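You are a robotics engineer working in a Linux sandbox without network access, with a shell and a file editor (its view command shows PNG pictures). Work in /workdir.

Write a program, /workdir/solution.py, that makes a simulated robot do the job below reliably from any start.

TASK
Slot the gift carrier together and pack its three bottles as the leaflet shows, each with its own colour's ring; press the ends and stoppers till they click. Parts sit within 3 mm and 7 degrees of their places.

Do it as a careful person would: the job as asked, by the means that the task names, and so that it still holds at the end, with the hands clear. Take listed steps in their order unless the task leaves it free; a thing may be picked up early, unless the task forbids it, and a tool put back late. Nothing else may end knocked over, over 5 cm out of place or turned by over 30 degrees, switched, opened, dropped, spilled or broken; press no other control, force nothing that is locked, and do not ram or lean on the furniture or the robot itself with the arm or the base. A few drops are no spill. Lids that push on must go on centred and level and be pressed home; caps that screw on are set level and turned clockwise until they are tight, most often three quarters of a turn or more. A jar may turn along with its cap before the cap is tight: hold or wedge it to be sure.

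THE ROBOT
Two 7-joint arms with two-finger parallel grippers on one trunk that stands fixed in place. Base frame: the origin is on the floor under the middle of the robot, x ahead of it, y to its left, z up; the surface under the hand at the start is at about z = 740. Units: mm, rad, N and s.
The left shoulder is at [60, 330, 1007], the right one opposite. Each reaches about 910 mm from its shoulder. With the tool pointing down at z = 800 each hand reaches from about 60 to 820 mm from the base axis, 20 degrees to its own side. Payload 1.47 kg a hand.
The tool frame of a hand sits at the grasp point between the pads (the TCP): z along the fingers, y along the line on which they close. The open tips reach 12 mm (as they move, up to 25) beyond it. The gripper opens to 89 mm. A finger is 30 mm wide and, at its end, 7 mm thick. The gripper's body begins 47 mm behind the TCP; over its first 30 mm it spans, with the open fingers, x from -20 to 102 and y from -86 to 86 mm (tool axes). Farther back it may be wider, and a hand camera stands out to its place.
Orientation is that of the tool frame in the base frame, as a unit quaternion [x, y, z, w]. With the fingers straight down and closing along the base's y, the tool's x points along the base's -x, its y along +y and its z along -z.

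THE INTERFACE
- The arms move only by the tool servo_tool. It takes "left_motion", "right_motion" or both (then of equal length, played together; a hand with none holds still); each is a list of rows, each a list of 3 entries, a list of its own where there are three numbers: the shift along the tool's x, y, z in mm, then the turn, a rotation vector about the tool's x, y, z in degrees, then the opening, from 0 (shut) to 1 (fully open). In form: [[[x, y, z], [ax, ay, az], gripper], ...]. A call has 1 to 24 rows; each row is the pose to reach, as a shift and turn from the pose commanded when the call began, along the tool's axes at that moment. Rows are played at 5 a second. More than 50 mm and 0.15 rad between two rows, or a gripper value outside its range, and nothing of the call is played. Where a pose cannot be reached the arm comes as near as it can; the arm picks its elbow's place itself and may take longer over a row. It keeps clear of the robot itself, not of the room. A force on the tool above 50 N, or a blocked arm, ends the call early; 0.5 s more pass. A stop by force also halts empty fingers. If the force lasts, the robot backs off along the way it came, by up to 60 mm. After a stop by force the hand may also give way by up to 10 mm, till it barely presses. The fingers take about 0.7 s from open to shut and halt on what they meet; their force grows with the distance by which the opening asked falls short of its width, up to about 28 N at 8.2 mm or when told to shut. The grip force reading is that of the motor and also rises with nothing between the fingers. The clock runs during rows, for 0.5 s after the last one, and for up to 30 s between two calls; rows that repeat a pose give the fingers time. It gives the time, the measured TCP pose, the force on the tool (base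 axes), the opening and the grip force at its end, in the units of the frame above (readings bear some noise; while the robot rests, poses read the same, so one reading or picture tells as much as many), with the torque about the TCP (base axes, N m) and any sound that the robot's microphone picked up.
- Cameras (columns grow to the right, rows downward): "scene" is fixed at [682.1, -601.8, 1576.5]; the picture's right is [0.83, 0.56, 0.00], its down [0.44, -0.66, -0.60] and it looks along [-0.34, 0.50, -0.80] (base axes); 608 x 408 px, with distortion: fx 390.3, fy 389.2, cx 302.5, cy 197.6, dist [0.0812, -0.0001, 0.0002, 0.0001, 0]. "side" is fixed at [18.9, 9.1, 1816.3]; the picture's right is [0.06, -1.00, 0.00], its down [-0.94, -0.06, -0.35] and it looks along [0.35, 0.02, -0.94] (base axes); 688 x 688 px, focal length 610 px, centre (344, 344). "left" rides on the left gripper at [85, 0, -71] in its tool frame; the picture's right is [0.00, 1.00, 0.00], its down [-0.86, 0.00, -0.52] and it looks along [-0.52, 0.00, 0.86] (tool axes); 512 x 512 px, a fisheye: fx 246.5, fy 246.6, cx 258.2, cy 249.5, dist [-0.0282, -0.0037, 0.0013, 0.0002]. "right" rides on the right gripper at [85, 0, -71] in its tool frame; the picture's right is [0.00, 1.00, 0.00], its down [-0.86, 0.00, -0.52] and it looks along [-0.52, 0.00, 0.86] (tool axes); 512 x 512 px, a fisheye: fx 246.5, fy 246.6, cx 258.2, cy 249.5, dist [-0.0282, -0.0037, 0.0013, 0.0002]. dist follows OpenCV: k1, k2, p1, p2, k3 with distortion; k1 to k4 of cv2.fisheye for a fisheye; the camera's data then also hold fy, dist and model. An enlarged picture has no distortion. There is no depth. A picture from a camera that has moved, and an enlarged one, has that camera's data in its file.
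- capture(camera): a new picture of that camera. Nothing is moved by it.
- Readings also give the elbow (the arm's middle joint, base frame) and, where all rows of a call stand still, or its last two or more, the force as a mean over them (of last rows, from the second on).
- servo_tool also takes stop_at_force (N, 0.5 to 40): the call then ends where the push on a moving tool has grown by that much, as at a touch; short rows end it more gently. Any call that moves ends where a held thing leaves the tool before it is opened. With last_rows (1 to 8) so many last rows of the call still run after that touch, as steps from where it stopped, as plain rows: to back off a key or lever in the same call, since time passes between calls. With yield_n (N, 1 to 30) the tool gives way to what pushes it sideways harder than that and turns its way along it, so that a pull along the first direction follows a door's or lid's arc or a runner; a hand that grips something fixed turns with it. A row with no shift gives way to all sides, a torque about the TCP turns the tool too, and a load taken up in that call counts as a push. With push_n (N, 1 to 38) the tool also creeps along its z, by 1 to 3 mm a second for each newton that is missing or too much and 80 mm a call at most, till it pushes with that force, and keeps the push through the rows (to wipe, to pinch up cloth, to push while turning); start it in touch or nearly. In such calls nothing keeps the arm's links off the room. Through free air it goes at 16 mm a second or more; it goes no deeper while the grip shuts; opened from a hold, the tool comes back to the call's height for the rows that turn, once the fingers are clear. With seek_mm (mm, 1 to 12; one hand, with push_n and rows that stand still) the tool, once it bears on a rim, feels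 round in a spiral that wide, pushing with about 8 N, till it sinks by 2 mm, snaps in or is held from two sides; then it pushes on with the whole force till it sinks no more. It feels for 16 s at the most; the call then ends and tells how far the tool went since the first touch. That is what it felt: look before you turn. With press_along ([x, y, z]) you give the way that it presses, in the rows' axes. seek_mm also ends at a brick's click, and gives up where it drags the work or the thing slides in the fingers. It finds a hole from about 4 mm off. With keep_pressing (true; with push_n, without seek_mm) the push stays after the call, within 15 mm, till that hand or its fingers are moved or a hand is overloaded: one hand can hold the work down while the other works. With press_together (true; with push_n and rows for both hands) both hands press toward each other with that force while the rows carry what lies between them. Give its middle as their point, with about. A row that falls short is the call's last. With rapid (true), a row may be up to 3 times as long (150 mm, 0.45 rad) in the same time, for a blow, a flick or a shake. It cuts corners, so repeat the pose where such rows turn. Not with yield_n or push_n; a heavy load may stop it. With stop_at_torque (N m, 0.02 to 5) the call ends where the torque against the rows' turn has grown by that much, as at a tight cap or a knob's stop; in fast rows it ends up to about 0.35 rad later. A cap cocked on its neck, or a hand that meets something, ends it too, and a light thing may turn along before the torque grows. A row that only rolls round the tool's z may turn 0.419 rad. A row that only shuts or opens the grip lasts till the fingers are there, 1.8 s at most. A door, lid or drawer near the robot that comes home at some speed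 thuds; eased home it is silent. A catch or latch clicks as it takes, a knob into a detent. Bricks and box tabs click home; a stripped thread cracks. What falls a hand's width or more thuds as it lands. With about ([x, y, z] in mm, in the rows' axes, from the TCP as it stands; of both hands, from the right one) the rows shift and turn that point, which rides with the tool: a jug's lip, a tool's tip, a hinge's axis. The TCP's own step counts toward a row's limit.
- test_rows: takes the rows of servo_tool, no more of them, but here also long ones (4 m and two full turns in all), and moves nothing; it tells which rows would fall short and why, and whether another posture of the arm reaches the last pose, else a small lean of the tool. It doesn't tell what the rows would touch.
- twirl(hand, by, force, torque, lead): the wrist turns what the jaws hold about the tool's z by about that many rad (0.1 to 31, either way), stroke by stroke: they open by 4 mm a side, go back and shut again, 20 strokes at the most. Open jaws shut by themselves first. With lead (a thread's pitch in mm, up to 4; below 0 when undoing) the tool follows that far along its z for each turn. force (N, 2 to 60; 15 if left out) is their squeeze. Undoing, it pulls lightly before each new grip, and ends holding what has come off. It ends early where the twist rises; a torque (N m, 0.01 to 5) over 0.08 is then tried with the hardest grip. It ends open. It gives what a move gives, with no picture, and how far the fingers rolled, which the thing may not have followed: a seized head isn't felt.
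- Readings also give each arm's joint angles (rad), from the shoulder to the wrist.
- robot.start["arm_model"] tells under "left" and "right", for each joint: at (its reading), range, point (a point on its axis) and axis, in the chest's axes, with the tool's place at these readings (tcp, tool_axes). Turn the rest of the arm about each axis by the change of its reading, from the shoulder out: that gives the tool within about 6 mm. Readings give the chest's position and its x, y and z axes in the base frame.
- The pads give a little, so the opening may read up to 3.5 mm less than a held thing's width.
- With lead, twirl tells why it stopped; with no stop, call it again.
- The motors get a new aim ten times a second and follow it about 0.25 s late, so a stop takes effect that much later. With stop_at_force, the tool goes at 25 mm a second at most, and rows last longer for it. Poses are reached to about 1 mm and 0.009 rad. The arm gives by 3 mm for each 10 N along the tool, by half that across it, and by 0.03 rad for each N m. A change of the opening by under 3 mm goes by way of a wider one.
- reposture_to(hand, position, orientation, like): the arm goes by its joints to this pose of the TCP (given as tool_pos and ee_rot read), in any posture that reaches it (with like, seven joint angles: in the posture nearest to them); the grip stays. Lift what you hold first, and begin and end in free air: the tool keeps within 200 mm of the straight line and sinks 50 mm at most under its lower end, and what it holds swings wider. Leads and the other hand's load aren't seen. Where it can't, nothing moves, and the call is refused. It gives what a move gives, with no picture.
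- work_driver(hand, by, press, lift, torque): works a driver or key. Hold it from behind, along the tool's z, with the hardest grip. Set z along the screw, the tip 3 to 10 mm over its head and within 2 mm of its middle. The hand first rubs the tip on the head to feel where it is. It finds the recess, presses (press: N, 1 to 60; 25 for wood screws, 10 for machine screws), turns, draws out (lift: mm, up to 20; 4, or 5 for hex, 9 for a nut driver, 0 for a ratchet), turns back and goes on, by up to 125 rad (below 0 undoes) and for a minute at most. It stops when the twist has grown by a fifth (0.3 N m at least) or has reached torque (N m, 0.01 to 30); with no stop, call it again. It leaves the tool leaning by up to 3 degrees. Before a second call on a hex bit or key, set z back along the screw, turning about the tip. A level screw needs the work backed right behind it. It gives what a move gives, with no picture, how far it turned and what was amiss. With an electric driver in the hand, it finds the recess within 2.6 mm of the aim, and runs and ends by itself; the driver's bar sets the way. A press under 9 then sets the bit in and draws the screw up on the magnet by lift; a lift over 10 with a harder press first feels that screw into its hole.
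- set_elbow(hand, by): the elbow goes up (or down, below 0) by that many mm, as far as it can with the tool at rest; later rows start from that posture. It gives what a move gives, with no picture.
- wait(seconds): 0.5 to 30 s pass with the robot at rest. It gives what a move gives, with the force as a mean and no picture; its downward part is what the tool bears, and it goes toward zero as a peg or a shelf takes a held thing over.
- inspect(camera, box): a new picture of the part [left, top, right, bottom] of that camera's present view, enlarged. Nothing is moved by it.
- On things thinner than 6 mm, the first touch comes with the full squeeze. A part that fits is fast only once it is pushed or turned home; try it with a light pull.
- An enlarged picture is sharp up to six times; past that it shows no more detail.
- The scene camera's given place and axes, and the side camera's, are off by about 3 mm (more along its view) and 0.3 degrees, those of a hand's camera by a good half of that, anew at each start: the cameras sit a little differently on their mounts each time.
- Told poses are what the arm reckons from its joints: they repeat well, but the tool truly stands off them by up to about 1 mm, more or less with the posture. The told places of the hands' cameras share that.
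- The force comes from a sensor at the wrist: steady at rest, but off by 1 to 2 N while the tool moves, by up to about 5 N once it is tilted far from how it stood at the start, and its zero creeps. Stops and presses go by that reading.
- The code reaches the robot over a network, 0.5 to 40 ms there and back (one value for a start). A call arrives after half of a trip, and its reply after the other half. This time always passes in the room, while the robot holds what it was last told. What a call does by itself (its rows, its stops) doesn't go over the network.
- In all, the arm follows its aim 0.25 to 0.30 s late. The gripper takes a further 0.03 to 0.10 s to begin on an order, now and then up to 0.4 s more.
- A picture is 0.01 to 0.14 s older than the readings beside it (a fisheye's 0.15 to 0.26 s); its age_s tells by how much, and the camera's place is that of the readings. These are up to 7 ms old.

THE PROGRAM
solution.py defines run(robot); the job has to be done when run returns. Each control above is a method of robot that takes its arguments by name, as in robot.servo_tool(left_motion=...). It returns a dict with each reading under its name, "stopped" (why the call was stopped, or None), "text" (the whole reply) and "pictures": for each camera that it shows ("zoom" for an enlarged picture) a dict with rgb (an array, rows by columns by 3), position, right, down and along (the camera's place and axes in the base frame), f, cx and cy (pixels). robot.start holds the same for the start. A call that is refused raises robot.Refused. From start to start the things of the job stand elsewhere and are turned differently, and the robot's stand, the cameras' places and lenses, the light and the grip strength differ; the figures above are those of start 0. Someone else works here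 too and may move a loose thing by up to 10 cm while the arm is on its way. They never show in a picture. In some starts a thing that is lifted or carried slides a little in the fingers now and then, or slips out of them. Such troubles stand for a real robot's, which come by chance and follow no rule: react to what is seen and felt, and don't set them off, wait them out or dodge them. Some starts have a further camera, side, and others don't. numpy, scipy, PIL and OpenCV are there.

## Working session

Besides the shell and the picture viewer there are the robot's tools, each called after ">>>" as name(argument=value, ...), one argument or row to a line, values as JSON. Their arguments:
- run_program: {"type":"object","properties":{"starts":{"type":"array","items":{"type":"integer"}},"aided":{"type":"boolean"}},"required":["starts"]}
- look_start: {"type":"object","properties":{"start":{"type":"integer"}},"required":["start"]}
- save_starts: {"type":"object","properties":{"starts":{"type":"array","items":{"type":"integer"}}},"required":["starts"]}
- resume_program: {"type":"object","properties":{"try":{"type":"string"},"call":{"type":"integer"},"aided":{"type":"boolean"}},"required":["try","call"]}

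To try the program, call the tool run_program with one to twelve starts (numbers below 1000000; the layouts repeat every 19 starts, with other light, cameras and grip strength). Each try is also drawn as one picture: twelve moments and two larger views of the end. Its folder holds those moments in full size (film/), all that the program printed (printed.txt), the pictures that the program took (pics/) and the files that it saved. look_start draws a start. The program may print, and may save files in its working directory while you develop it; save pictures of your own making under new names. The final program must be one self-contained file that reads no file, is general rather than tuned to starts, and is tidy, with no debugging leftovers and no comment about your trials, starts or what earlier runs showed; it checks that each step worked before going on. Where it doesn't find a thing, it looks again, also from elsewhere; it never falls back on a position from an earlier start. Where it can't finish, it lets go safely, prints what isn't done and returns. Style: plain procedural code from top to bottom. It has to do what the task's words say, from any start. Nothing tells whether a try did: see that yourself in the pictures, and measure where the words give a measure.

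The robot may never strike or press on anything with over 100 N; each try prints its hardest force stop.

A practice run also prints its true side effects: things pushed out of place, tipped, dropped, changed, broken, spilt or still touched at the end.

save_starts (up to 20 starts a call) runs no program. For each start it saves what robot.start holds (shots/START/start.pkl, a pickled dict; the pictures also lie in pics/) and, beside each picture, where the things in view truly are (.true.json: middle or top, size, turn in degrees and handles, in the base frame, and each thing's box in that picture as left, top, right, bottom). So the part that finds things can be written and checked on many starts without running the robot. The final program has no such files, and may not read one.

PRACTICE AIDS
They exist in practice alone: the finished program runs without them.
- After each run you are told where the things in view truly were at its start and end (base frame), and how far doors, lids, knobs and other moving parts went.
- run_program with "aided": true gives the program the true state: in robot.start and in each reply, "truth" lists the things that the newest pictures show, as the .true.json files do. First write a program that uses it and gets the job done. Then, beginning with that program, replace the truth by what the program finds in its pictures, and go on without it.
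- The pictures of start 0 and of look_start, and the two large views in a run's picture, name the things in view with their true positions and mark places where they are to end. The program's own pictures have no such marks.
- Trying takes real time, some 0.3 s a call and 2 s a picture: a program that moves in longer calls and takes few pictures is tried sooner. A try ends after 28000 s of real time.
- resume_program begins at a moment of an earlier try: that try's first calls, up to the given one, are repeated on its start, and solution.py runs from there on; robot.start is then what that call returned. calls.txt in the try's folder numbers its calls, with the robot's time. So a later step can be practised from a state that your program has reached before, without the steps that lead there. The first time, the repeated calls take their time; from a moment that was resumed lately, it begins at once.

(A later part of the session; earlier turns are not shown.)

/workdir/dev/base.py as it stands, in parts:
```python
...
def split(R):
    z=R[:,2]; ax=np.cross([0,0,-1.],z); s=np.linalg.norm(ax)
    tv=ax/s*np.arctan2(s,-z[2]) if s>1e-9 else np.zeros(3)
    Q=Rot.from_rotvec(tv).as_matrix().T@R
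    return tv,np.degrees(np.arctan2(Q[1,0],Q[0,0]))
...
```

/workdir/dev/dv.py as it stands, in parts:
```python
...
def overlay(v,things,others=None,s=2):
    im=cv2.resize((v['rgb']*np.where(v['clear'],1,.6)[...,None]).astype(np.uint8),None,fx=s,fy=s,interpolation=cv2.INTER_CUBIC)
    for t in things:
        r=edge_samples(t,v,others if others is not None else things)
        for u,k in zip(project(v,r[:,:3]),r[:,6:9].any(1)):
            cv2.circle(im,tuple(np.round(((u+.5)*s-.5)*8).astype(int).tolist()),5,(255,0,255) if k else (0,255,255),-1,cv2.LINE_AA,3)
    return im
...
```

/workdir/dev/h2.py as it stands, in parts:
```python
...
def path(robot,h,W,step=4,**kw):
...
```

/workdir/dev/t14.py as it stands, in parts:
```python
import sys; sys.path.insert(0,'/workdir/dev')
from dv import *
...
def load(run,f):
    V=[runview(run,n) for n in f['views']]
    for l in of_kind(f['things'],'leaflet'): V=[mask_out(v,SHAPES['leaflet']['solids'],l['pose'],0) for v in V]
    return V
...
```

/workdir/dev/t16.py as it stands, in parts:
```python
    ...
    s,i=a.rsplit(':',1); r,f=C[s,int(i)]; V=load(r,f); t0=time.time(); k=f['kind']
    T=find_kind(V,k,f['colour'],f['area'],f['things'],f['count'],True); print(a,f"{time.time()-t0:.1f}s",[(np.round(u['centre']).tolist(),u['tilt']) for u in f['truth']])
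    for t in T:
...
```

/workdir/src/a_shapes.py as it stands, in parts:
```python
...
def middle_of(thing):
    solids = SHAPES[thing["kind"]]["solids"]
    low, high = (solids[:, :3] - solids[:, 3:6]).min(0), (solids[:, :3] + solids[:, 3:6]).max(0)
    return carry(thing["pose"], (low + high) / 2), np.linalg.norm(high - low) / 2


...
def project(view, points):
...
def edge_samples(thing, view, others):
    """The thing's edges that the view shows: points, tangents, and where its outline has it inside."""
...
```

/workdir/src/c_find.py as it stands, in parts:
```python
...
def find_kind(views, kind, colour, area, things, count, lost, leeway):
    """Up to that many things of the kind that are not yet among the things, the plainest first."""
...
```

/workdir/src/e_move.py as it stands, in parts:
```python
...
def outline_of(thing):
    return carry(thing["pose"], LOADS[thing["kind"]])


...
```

```bash
cd /workdir && cat dev/t14.py | head -30; cat > dev/t41.py <<'EOF'
import sys; sys.path.insert(0,'/workdir/dev')
from t14 import *
def at(t): return f"{middle_of(t)[0].round()} lean {np.degrees(np.arccos(t['pose'][2,2])):.0f} low {outline_of(t)[:,2].min():.0f}"
dv.at=at; dv.log=print; ims=[]
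for a in sys.argv[1:]:
    r,i=a.split(':'); f=pickle.load(open(f'/workdir/runs/{r}/finds.pkl','rb'))[int(i)]; V=load(r,f); k=f['kind']; t0=time.time()
    T=find_kind(V,k,f['colour'],f['area'],f['things'],f['count'],True,0.3*(len(V)>12)); print(a,len(V),f"{time.time()-t0:.1f}s",[(np.round(u['centre']).tolist(),u['tilt']) for u in f['truth']])
    for t in T:
        v=max(V,key=lambda v:len(edge_samples(t,v,f['things'])))
        o=overlay(v,[t],f['things']); c=np.clip((project(v,middle_of(t)[0][None])[0]*2).astype(int),200,824); ims.append(o[c[1]-200:c[1]+200,c[0]-200:c[0]+200])
if ims: cv2.imwrite('v/a.png',np.hstack(ims)[:,:,::-1])
EOF
for s in 2 11 23; do grep -n FOUND runs/040_start$s/log.txt | cut -c1-80 | nl -v0; done
```

```text
import sys; sys.path.insert(0,'/workdir/dev')
from dv import *
import dv
def cases():
    for run in sorted(glob.glob('runs/02[7-9]_start*')+glob.glob('runs/03*_start*')):
        if os.path.exists(run+'/finds.pkl'):
            for i,f in enumerate(pickle.load(open(run+'/finds.pkl','rb'))): yield os.path.basename(run),i,f
def load(run,f):
    V=[runview(run,n) for n in f['views']]
    for l in of_kind(f['things'],'leaflet'): V=[mask_out(v,SHAPES['leaflet']['solids'],l['pose'],0) for v in V]
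    return V
if __name__=='__main__':
    for run,i,f in cases(): print(run,i,f['kind'],f['count'],f['views'],[(np.round(u['centre']).tolist(),u['yaw'],u['tilt']) for u in f['truth']])
     0	136:FOUND side ['(492.4,226.3,768.9,92.1,L11.8)err [-0.8  0.4  0.3] tilt 12'] tr
     1	236:FOUND divider ['(678.8,-313.5,799.9,135.6,L106.6)err [ 153.5 -353.8   33.5] 
     2	284:FOUND divider [] truth [([528.0, 65.0, 759.0], -160.0, 90), ([529.0, 62.0, 8
     3	292:FOUND divider ['(814.2,167.4,784.0,176.0,L122.9)err [282.5 123.9  10.9] tilt
     0	135:FOUND side ['(397.4,263.5,768.0,-117.6,L97.1)err [-0.5  0.2 -0.1] tilt 99'] 
     1	227:FOUND divider ['(515.1,181.6,743.1,177.0,L67.7)err [-0.5 -0.4  1. ] tilt 69'
     2	276:FOUND divider ['(516.9,181.0,743.3,178.0,L69.9)err [-1.1  0.4  1.2] tilt 71'
     3	317:FOUND divider ['(507.5,178.4,743.4,178.6,L71.5)err [0.2 0.  1.7] tilt 72'] t
     4	334:FOUND divider ['(507.4,179.6,744.0,178.5,L71.4)err [0.3 0.2 1.3] tilt 72'] t
     5	351:FOUND divider ['(508.2,179.8,743.6,178.9,L70.7)err [-0.2  0.3  2.2] tilt 72'
     6	391:FOUND divider ['(584.3,-285.1,788.2,85.8,L27.1)err [ 130.  -324.2   52.4] ti
     7	410:FOUND divider [] truth [([444.0, 45.0, 759.0], -176.0, 90), ([445.0, 95.0, 8
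     8	418:FOUND divider [] truth [([444.0, 45.0, 759.0], -176.0, 90), ([445.0, 95.0, 8
     9	429:FOUND divider [] truth [([444.0, 45.0, 759.0], -176.0, 90), ([445.0, 95.0, 8
    10	439:FOUND divider ['(720.8,227.3,790.6,171.0,L125.1)err [271.  153.  -24.3]'] tr
     0	134:FOUND side ['(425.9,193.6,752.0,175.3,L23.1)err [ 0.2  0.8 -1. ] tilt 24'] t
     1	155:FOUND side ['(425.8,202.4,752.9,-0.8,L42.5)err [0.6 0.6 0.3] tilt 43'] truth
     2	157:FOUND bar [] truth [([372.0, 191.0, 746.0], -179.0, 0)]
     3	164:FOUND bar ['(601.4,-240.4,748.8,-89.9,L89.9)err [ 223.4 -431.5    2.8]'] tru
     4	177:FOUND side ['(426.6,215.1,751.3,0.2,L71.8)err [-0.4  0.4  1.1] tilt 70'] tru
     5	192:FOUND side ['(451.5,216.7,751.5,-0.1,L77.0)err [-0.5  0.3  0.2] tilt 80'] tr
     6	204:FOUND side ['(451.9,217.2,753.4,-0.1,L81.6)err [-0.1  1.4  0. ] tilt 80'] tr
     7	224:FOUND side ['(446.4,229.3,754.4,-2.7,L84.2)err [0.2 0.5 0.9] tilt 84'] truth
     8	291:FOUND bar [] truth [([372.0, 191.0, 746.0], -180.0, 0)]
     9	300:FOUND bar ['(371.8,191.4,740.8,0.5,L1.3)err [-0.2  0.2  0.8]'] truth [([372.
    10	360:FOUND divider [] truth [([520.0, 182.0, 751.0], 140.0, 88), ([525.0, 305.0, 
    11	369:FOUND divider [] truth [([520.0, 182.0, 751.0], 140.0, 88), ([525.0, 305.0, 
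    12	380:FOUND divider [] truth [([520.0, 182.0, 751.0], 140.0, 88), ([525.0, 305.0, 
    13	390:FOUND divider ['(541.1,198.1,750.3,-53.0,L87.8)err [0.5 0.4 0.3] tilt 88'] t
    14	459:FOUND divider ['(581.0,-268.2,788.5,-166.3,L85.5)err [ 151.1 -269.3  -31.5] 
    15	477:FOUND divider [] truth [([429.0, 27.0, 822.0], 110.0, 105), ([439.0, 98.0, 8
    16	485:FOUND divider [] truth [([429.0, 27.0, 822.0], 110.0, 105), ([439.0, 98.0, 8
    17	496:FOUND divider [] truth [([429.0, 27.0, 822.0], 110.0, 105), ([439.0, 98.0, 8
    18	506:FOUND divider ['(768.2,299.5,794.8,170.5,L128.2)err [322.4 220.8 -21.3]'] tr
```

```bash
cd /workdir && python3 dev/t41.py 040_start2:1 040_start2:3 040_start11:6 040_start23:14 040_start23:3 040_start23:10
```

```text
  find dark divider ['3.28F', '3.01', '2.27', '2.10'] ['[ 681. -289.  792.] lean 107 low 745']
040_start2:1 2 2.3s [([528.0, 65.0, 759.0], 90), ([625.0, 253.0, 772.0], 0)]
  find dark divider ['2.41F', '2.29', '2.28', '2.24'] ['[811. 189. 770.] lean 123 low 739']
040_start2:3 6 5.3s [([528.0, 65.0, 759.0], 90), ([529.0, 62.0, 800.0], 0)]
  find dark divider ['2.97', '2.80', '2.30', '2.07'] ['[ 574. -279.  811.] lean 27 low 777']
040_start11:6 2 2.4s [([444.0, 45.0, 759.0], 90), ([445.0, 95.0, 800.0], 0)]
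  find dark divider ['2.55F', '2.14', '2.07', '2.05'] ['[ 580. -242.  790.] lean 86 low 746']
040_start23:14 2 3.1s [([429.0, 27.0, 822.0], 105), ([439.0, 98.0, 800.0], 0)]
  find dark bar ['2.71F', '2.65', '2.28F', '2.18F'] ['[ 595. -240.  749.] lean 90 low 740']
040_start23:3 6 7.1s [([372.0, 191.0, 746.0], 0)]
  find dark divider ['2.39', '2.37', '2.30F', '1.65'] []
040_start23:10 2 4.0s [([520.0, 182.0, 751.0], 88), ([525.0, 305.0, 772.0], 0)]
```

View /workdir/v/a.png

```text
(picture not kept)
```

```bash
cd /workdir && sed -n '/^def search_any_way/,/^def [a-z_]*(.*$/p' src/b_vision.py | head -60; sed -n '/^def colour_share/,/^$/p;/^def colour_maps/,/^$/p;/^def plane_maps/,/^$/p;/^def mask_out/,/^$/p' src/b_vision.py; sed -n '1,60p' src/b_vision.py
```

```text
def search_any_way(views, cloud, colour, area, things):
    """Places and turns at which a cloud of points best fills what the views show of the colour, best first."""
    rng, evidences = np.random.default_rng(0), [colour_evidence(view, colour, area, things) for view in views]
    cloud = cloud[rng.permutation(len(cloud))[:90]]
    spots = np.concatenate([plane_points(area, TABLE + height, 8.0) for height in (5, 20, 35, 55, 80, 110)])
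    seeds = cv2.blur(sum(values for values, _ in evidence_at(views, evidences, spots)), (2, 2)).ravel()
    places = spots.reshape(-1, 3)[np.argsort(-seeds)[rng.integers(0, 300, 3000)]]
    turns, scores = Rotation.random(len(places), 0).as_matrix(), np.full(len(places), -np.inf)
    for size in np.geomspace(1, 0.05, 200):
        steps = rng.normal(size=(len(places), 6)) * size * rng.uniform(0.2, 1.5, (len(places), 1))
        moved, turned = places + 14 * steps[:, :3], turns @ Rotation.from_rotvec(0.5 * steps[:, 3:]).as_matrix()
        filled = np.zeros(len(places))
        for values, pixels in evidence_at(views, evidences, moved[:, None] + cloud @ turned.transpose(0, 2, 1)):
            u, v = (pixels - pixels.mean(1, keepdims=True)).T
            filled += (values.mean(1) - 0.2) * np.sqrt(np.abs(u.var(0) * v.var(0) - (u * v).mean(0) ** 2))
        better = filled > scores
        places[better], turns[better], scores[better] = moved[better], turned[better], filled[better]
        order = np.argsort(-scores)[:max(150, int(0.98 * len(places)))]
        places, turns, scores = places[order], turns[order], scores[order]
    return [twist(six) for six in np.c_[places, Rotation.from_matrix(turns).as_rotvec(degrees=True)]]


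# ---------------------------------------------------------------- measuring

def edge_clues(thing, view, others, frame, reach):
def colour_share(thing, views, others):
    """How much of the thing has its own colour in the views."""
    shares = []
    for view in views:
        points = rows_in_sight(carry(thing["pose"], SHAPES[thing["kind"]]["patches"]), thing, view, others)
        if len(points):
            shares += list(likeness(view, colours_at(view, project(view, points)[None]), top_colour(thing))[0])
    return float(np.mean(shares)) if shares else 0.0

def mask_out(view, solids, pose, grow):
    """Marks what the solids hide as not to be looked at."""
    mask = view["clear"].astype(np.uint8)
    for solid in solids + grow * np.array([0, 0, 0, 1, 1, 1, 0]):
        points = carry(pose, surface_points([solid], max(4.0, solid[3:6].max() / 6)))
        points = points[unit(points - view["pose"][:3, 3]) @ view["pose"][:3, 2] > 0.55]
        if len(points) > 2:
            hull = cv2.convexHull(np.round(project(view, points)).astype(np.int32))
            cv2.fillConvexPoly(mask, hull, 0)
            cv2.polylines(mask, [hull], True, 0, 3)
    return dict(view, clear=mask > 0)

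def plane_maps(views, area, height, colour, gap=GRID):
    """How much of the colour lies on the plane, and its edges by twice their direction."""
    points = plane_points(area, height, gap)
    sums, weights = np.zeros((3,) + points.shape[:2], np.float32), np.zeros(points.shape[:2], np.float32)
    for view in views:
        pixels = project(view, points.reshape(-1, 3)).reshape(*points.shape[:2], 2)
        clear = cv2.erode(clear_at(view, pixels).astype(np.uint8), np.ones((3, 3)))
        if not clear.any():
            continue
        rgb = colours_at(view, np.clip(pixels, -9, 999))
        logs = np.log(rgb + np.float32(20))
        along, across = cv2.Sobel(logs, -1, 0, 1) / 8, cv2.Sobel(logs, -1, 1, 0) / 8
        strength = (along ** 2 + across ** 2).sum(2) + 0.004
        weight = clear * ((view["focal"][0] / np.linalg.norm(points - view["pose"][:3, 3], axis=2)) ** 2)
        sums += weight * np.array([likeness(view, rgb, colour), (along ** 2 - across ** 2).sum(2) / strength,
                                   2 * (along * across).sum(2) / strength])
        weights += weight
    return sums / (weights + 0.15), weights



# ---------------------------------------------------------------- colours
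# A colour is a range of log(red / green), log(blue / green) and log brightness, each
# counted from the table's as the same camera sees it.

COLOURS = {
    "table": ((-0.09, 0.07), (-0.07, 0.09), (-0.9, 0.6)),
    "grey": ((0.04, 0.22), (-0.22, -0.02), (-1.5, -0.15)),
    "paper": ((0.06, 0.26), (-0.3, -0.06), (-0.1, 0.9)),
    "dark": ((0.25, 0.8), (-0.6, -0.1), (-2.2, 0.2)),
    "light": ((0.15, 0.6), (-0.9, -0.3), (-1.2, 0.7)),
    "green": ((-3.0, -0.15), (-3.0, -0.22), (-1.1, 0.6)),
    "glass": ((-2.0, 0.18), (-3.0, -0.3), (-3.0, -0.5)),
    "red": ((0.68, 5.0), (-1.0, 0.3), (-3.0, 0.5)),
    "yellow": ((0.05, 0.65), (-5.0, -0.63), (-1.8, 0.7)),
    "blue": ((-2.0, 0.45), (0.16, 5.0), (-3.0, 0.3)),
}


def table_colour(views):
    logs = np.log(np.concatenate([view["rgb"][::4, ::4].reshape(-1, 3) for view in views]) + 4.0)
    logs = logs[(logs.mean(1) > 4.1) & (logs[:, 2] - logs[:, 0] < 0.7) & (logs[:, 2] - logs[:, 1] < 0.35)]
    blueness = logs[:, 2] - logs[:, 0]
    low, high = np.percentile(blueness, [80, 96])
    return np.median(logs[(blueness >= low) & (blueness <= high)], 0)


def likeness(view, rgb, colour):
    logs = np.log(rgb + np.float32(4)) - view["table"].astype(np.float32)
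    marks = (logs[..., 0] - logs[..., 1], logs[..., 2] - logs[..., 1], logs.mean(-1))
    margins = [np.minimum(mark - low, high - mark) / soft
               for mark, (low, high), soft in zip(marks, COLOURS[colour], (0.08, 0.08, 0.3))]
    return np.clip(np.minimum.reduce(margins) + 0.5, 0, 1)


def colours_at(view, pixels):
    pixels = pixels.astype(np.float32)
    return cv2.remap(view["rgb"], pixels[..., 0], pixels[..., 1], cv2.INTER_LINEAR, borderMode=cv2.BORDER_REPLICATE)


def colour_share(thing, views, others):
    """How much of the thing has its own colour in the views."""
    shares = []
    for view in views:
        points = rows_in_sight(carry(thing["pose"], SHAPES[thing["kind"]]["patches"]), thing, view, others)
        if len(points):
            shares += list(likeness(view, colours_at(view, project(view, points)[None]), top_colour(thing))[0])
    return float(np.mean(shares)) if shares else 0.0


def mask_out(view, solids, pose, grow):
    """Marks what the solids hide as not to be looked at."""
    mask = view["clear"].astype(np.uint8)
    for solid in solids + grow * np.array([0, 0, 0, 1, 1, 1, 0]):
        points = carry(pose, surface_points([solid], max(4.0, solid[3:6].max() / 6)))
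        points = points[unit(points - view["pose"][:3, 3]) @ view["pose"][:3, 2] > 0.55]
        if len(points) > 2:
            hull = cv2.convexHull(np.round(project(view, points)).astype(np.int32))
            cv2.fillConvexPoly(mask, hull, 0)
```

```bash
cd /workdir && wc -l src/*.py && cat mk.sh && python3 dev/lint.py; ls dev | head -100
```

```text
   336 src/a_shapes.py
   315 src/b_vision.py
   191 src/c_find.py
   505 src/d_plan.py
   254 src/e_move.py
   491 src/f_work.py
   294 src/g_job.py
  2386 total
#!/bin/bash
# mk.sh [final | extra files]
cd /workdir
if [ "$1" = final ]; then cat src/*.py | grep -v '#dev$' > solution.py
else cat src/*.py dev/hooks.py "$@" > solution.py; fi
python3 -m py_compile solution.py && wc -l solution.py
unused top ['NCALL']
move unused set() missing {'rest', 'stride'} shadows set()
run unused set() missing {'traceback'} shadows set()
bring_and_fit unused {'r'} missing set() shadows set()
base.py
build11.py
c1.py
cases.pkl
cases2.pkl
dv.py
e1.py
e2.py
e3.py
e4.py
e5.py
e6.py
e7.py
e7a.py
ed.py
ends.py
h2.py
hooks.py
k1.py
keep
lint.py
m1.py
m2.py
ok.py
ov.py
slips.py
sm.sh
t1.py
t10.py
t11.py
t12.py
t13.py
t14.py
t15.py
t16.py
t2.py
t20.py
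t21.py
t22.py
t23.py
t24.py
t25.py
t26.py
t3.py
t30.py
t31.py
t32.py
t33.py
t34.py
t35.py
t36.py
t37.py
t38.py
t39.py
t4.py
t40.py
t41.py
t5.py
t6.py
t7.py
t8.py
t9.py
vt.py
x1.py
x2.py
x3.py
x4.py
x5.py
x6.py
```

```bash
cd /workdir && cat src/c_find.py
```

```text
# ---------------------------------------------------------------- finding the things

KIT = [("end", "light", 79, 100, 0), ("end", "light", 79, 52, 0), ("divider", "dark", 79, 4, 0),
       ("divider", "dark", 79, -42, 0), ("side", "light", -76, 0, 90), ("side", "light", -121, 0, 90)]
WANTED = ([("floor", "dark", 1)] + [("bottle", colour, 1) for colour in BOTTLE_ORDER]
          + [("ring", colour, 1) for colour in BOTTLE_ORDER]
          + [("stopper", "dark", 3), ("peg", "green", 2), ("end", "light", 2), ("side", "light", 2),
             ("divider", "dark", 2), ("bar", "dark", 1)])
ROUND = ("bottle", "ring", "stopper", "peg")
ASKEW = np.array([0.6, 0.6, 1.3, 0.8, 0.8, 0.6])
LEAST_SCORE = {"floor": 2.3, "bottle": 1.85, "ring": 2.0, "stopper": 2.35, "peg": 2.0, "end": 2.1, "side": 2.3,
               "divider": 2.4, "bar": 2.3}


def of_kind(things, kind, colour=None):
    return [thing for thing in things if thing["kind"] == kind and colour in (None, thing["colour"])]


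def without_trays(things):
    return [thing for thing in things if "tray" not in thing["kind"]]


def table_extent(views):
    """Near, far, right and left edge of the table top."""
    area, gap = (0, 1300, -1000, 1000), 5.0
    share = cv2.blur(plane_maps(views, area, TABLE, "table", gap)[0][0], (3, 3)) > 0.3
    _, labels, stats, _ = cv2.connectedComponentsWithStats(share.astype(np.uint8))
    share = np.isin(labels, 1 + np.flatnonzero(stats[1:, 4] > 0.15 * stats[1:, 4].max()))
    xs, ys = np.flatnonzero(share.sum(1) > 30), np.flatnonzero(share.sum(0) > 30)
    return np.array([area[0] + gap * xs[0], area[0] + gap * xs[-1], area[2] + gap * ys[0], area[2] + gap * ys[-1]])


def ground_under(things, point):
    for tray_ in of_kind(things, "parts tray") + of_kind(things, "bottle tray"):
        if (np.abs(carry(inverse(tray_["pose"]), point)[:2]) < [146, 127]).all():
            return TRAY_FLOOR
    return TABLE


def stand_on_ground(thing, things):
    thing["pose"] = standing(*thing["pose"][:2, 3], ground_under(things, thing["pose"][:3, 3]), yaw_of(thing["pose"]))


def settle(thing, things, slack=0.0):
    """Lifts a thing out of the ground; lays a fallen one flat on it if it nearly is."""
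    ground = ground_under(things, middle_of(thing)[0])
    if fallen(thing):
        frame = thing["pose"] @ inverse(LIES[thing["kind"]])
        flat = standing(*frame[:2, 3], ground, yaw_of(frame)) @ LIES[thing["kind"]]
        if np.abs(carry(flat - thing["pose"], SHAPES[thing["kind"]]["edges"][:, :3])[:, 2]).max() < 2.5:
            thing["pose"] = flat
    lowest = carry(thing["pose"], SHAPES[thing["kind"]]["edges"][:, :3])[:, 2].min()
    thing["pose"] = shift(z=max(0.0, ground - slack - lowest)) @ thing["pose"]


def find_leaflet(views, area):
    for score, pose in search(views, "leaflet", "paper", area, [TABLE], np.arange(-40, 41, 2), 1):
        leaflet = new_thing("leaflet", "paper", pose @ shift(-20) @ LEAFLET_LEAN)
        if score + measure([leaflet], views, [], (6, 6, 2, 0.5, 1, 2)) > 1.1:
            return [leaflet]
    return []


def find_trays(views, area, things):
    """Both trays, and the plates that stand in the holders of one of them."""
    places = search(views, "parts tray", "grey", area, [TABLE], np.arange(-30, 31, 2), 12)
    trials = []
    for score, pose in places:
        group = [new_thing("parts tray", "grey", pose)]
        group += [new_thing(kind, colour, pose @ standing(x, y, 6, yaw)) for kind, colour, x, y, yaw in KIT]
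        if score > 0.55 and all(np.abs(pose - trial[1][0]["pose"])[:2, 3].max() > 12 for trial in trials):
            trials.append((measure(group, views, things + group, (8, 8, 0.5, 0.1, 0.1, 2)), group))
    found = []
    if trials and max(trial[0] for trial in trials) > 0.3:
        group = max(trials, key=lambda trial: trial[0])[1]
        found = group[:1] + [plate_ for plate_ in group[1:]
                             if measure([plate_], views, things + group, (1, 1, 0.5, 0.2, 0.2, 0.5)) > 0.3]
    for score, pose in places:
        if score > 0.6 and all(np.abs(pose - tray_["pose"])[:2, 3].max() > 230 for tray_ in found[:1]):
            found.append(new_thing("bottle tray", "grey", pose))
            measure(found[-1:], views, things + found, (5, 3, 0.5, 0.1, 0.1, 1))
            break
    return found


def overlaps(thing, other):
    points = carry(thing["pose"], SHAPES[thing["kind"]]["edges"][:, :3])
    points = carry(inverse(other["pose"]), points + 0.3 * (middle_of(thing)[0] - points))
    solids = SHAPES[other["kind"]]["solids"]
    offsets = np.abs(points[:, None] - solids[:, :3])
    offsets[..., 0] = np.where(solids[:, 6] > 0, np.hypot(offsets[..., 0], offsets[..., 1]), offsets[..., 0])
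    return (offsets < solids[:, 3:6]).all(2).any(1).mean() > 0.25


def plainness(thing, views, things, spread, frame=None):
    return 2 * measure([thing], views, things, spread, frame) + colour_share(thing, views, things)


def standing_guesses(views, kind, colour, area, things, count):
    yaws = [0] if kind in ROUND else np.arange(0, 180, {"floor": 3, "end": 6, "divider": 5}.get(kind, 2))
    bases = {"bar": [TABLE + 2, TABLE + 14], "floor": [TABLE]}.get(kind, [TABLE + 3])
    for score, pose in search(views, kind, colour, area, bases, yaws, count + (2 if kind in ROUND else 6)):
        thing = new_thing(kind, colour, pose)
        if kind == "bar":
            spread = (3, 3, 5, 1, 1.5, 1.5)
        else:
            stand_on_ground(thing, things)
            spread = (3, 3, 1.5, 0.1, 0.1, 0.1 if kind in ROUND else 2)
        yield score + plainness(thing, views, things, spread), thing


def fallen_guesses(views, kind, colour, area, things, count):
    yaws = np.arange(0, 180, 10 if kind in ROUND else 3)
    spread = (3, 3, 4, 4, 0.1, 8) if kind in ROUND else (3, 3, 5, 1, 1.5, 1.5)
    for score, pose in search(views, "fallen " + kind, colour, area, [TABLE + 2, TABLE + 14], yaws, count + 5):
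        for frame in (pose, pose @ turn(z=180)):
            thing = new_thing(kind, colour, frame @ LIES[kind])
            yield score + plainness(thing, views, things, spread, frame) - 0.35 * (kind in ROUND), thing


def tumbled_fit(views, kind, colour, things, pose):
    """Measures such a thing from the pose; a fallen one comes back with its y axis up."""
    thing = new_thing(kind, colour, pose)
    for size in (5.0, 4.0, 2.0):
        score = plainness(thing, views, things, size * ASKEW, shift(*middle_of(thing)[0]))
    if fallen(thing):
        spin = -np.degrees(np.arctan2(*thing["pose"][2, :2]))
        thing["pose"] = thing["pose"] @ turn(z=spin if kind in ROUND else 180 * round(spin / 180))
    return score + 0.5, thing


def tumbled_guesses(views, kind, colour, area, things):
    shape, centre, rng = SHAPES[kind], middle_of(new_thing(kind, colour, np.eye(4)))[0], np.random.default_rng(0)
    cloud = surface_points(shape["solids"] - [0, 0, 0, 2, 2, 2, 0], 8.0)
    cloud = (shape["patches"] * [0.85, 0.85, 1] if kind in ROUND else cloud) - centre
    starts = []
    for pose in search_any_way(views, cloud, colour, area, without_trays(things)):
        if len(starts) < 8 and all(np.abs((pose - other)[:3, 2:] * [40, 1]).sum() > 10 for other in starts):
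            starts.append(pose)
    fits = [tumbled_fit(views, kind, colour, things, pose @ shift(*-centre)) for pose in starts]
    for hop in range(18):
        pose = max(fits, key=lambda fit: fit[0])[1]["pose"] @ shift(*centre)
        if hop % 7 == 4:
            pose = pose @ turn(x=90 if kind == "bar" else 180)
        else:
            pose = shift(z=rng.normal() * 9) @ pose @ turn(*rng.normal(size=3) * 4)
        fits.append(tumbled_fit(views, kind, colour, things, pose @ shift(*-centre)))
    score, thing = max(fits, key=lambda fit: fit[0])
    if kind == "bar" and thing["pose"][2, 2] < -0.7:
        thing["pose"] = thing["pose"] @ shift(z=12) @ turn(x=180)
    yield score, thing


def find_kind(views, kind, colour, area, things, count, lost, leeway):
    """Up to that many things of the kind that are not yet among the things, the plainest first."""
    trials, found = list(standing_guesses(views, kind, colour, area, things, count)), []
    if kind == "bar" or lost and kind in ("stopper", "peg"):
        trials += fallen_guesses(views, kind, colour, area, things, count)
    if lost and kind in ("end", "side", "divider", "bar", "bottle"):
        trials += tumbled_guesses(views, kind, colour, area, things)
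    if lost and kind == "ring":
        trials += [(score - 0.7, {**ring, "colour": colour, "face down": True})
                   for score, ring in standing_guesses(views, kind, "light", area, things, count)]
    least = LEAST_SCORE[kind] - leeway + 0.8 * (kind == "bar" and len(views) < 3)
    for score, thing in sorted(trials, key=lambda trial: -trial[0]):
        settle(thing, things)
        if score > least and not any(overlaps(thing, other) for other in without_trays(things) + found):
            found.append(thing)
    log('  find', colour, kind, [f'{s:.2f}{"F" * int(fallen(t))}' for s, t in sorted(trials, key=lambda t: -t[0])[:count + 3]], [at(t) for t in found[:count]])  #dev
    return found[:count]


def missing_from(things):
    return [(kind, colour, count - len(of_kind(things, kind, colour))) for kind, colour, count in WANTED
            if len(of_kind(things, kind, colour)) < count]


def find_things(views, table, things, only=None, lost=False, leeway=0.0):
    """Adds to the things what they lack and the views show; lost ones may lie any way."""
    area = table + [4, -80, 10, -10]
    if not of_kind(things, "leaflet"):
        things += find_leaflet(views, area)
    for leaflet in of_kind(things, "leaflet"):
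        views = [mask_out(view, SHAPES["leaflet"]["solids"], leaflet["pose"], 0) for view in views]
    if not only and not of_kind(things, "parts tray") + of_kind(things, "bottle tray"):
        things += find_trays(views, area, things)
    for kind, colour, count in missing_from(things):
        if only in (None, kind):
            things += find_kind(views, kind, colour, area, things, count, lost, leeway)
```

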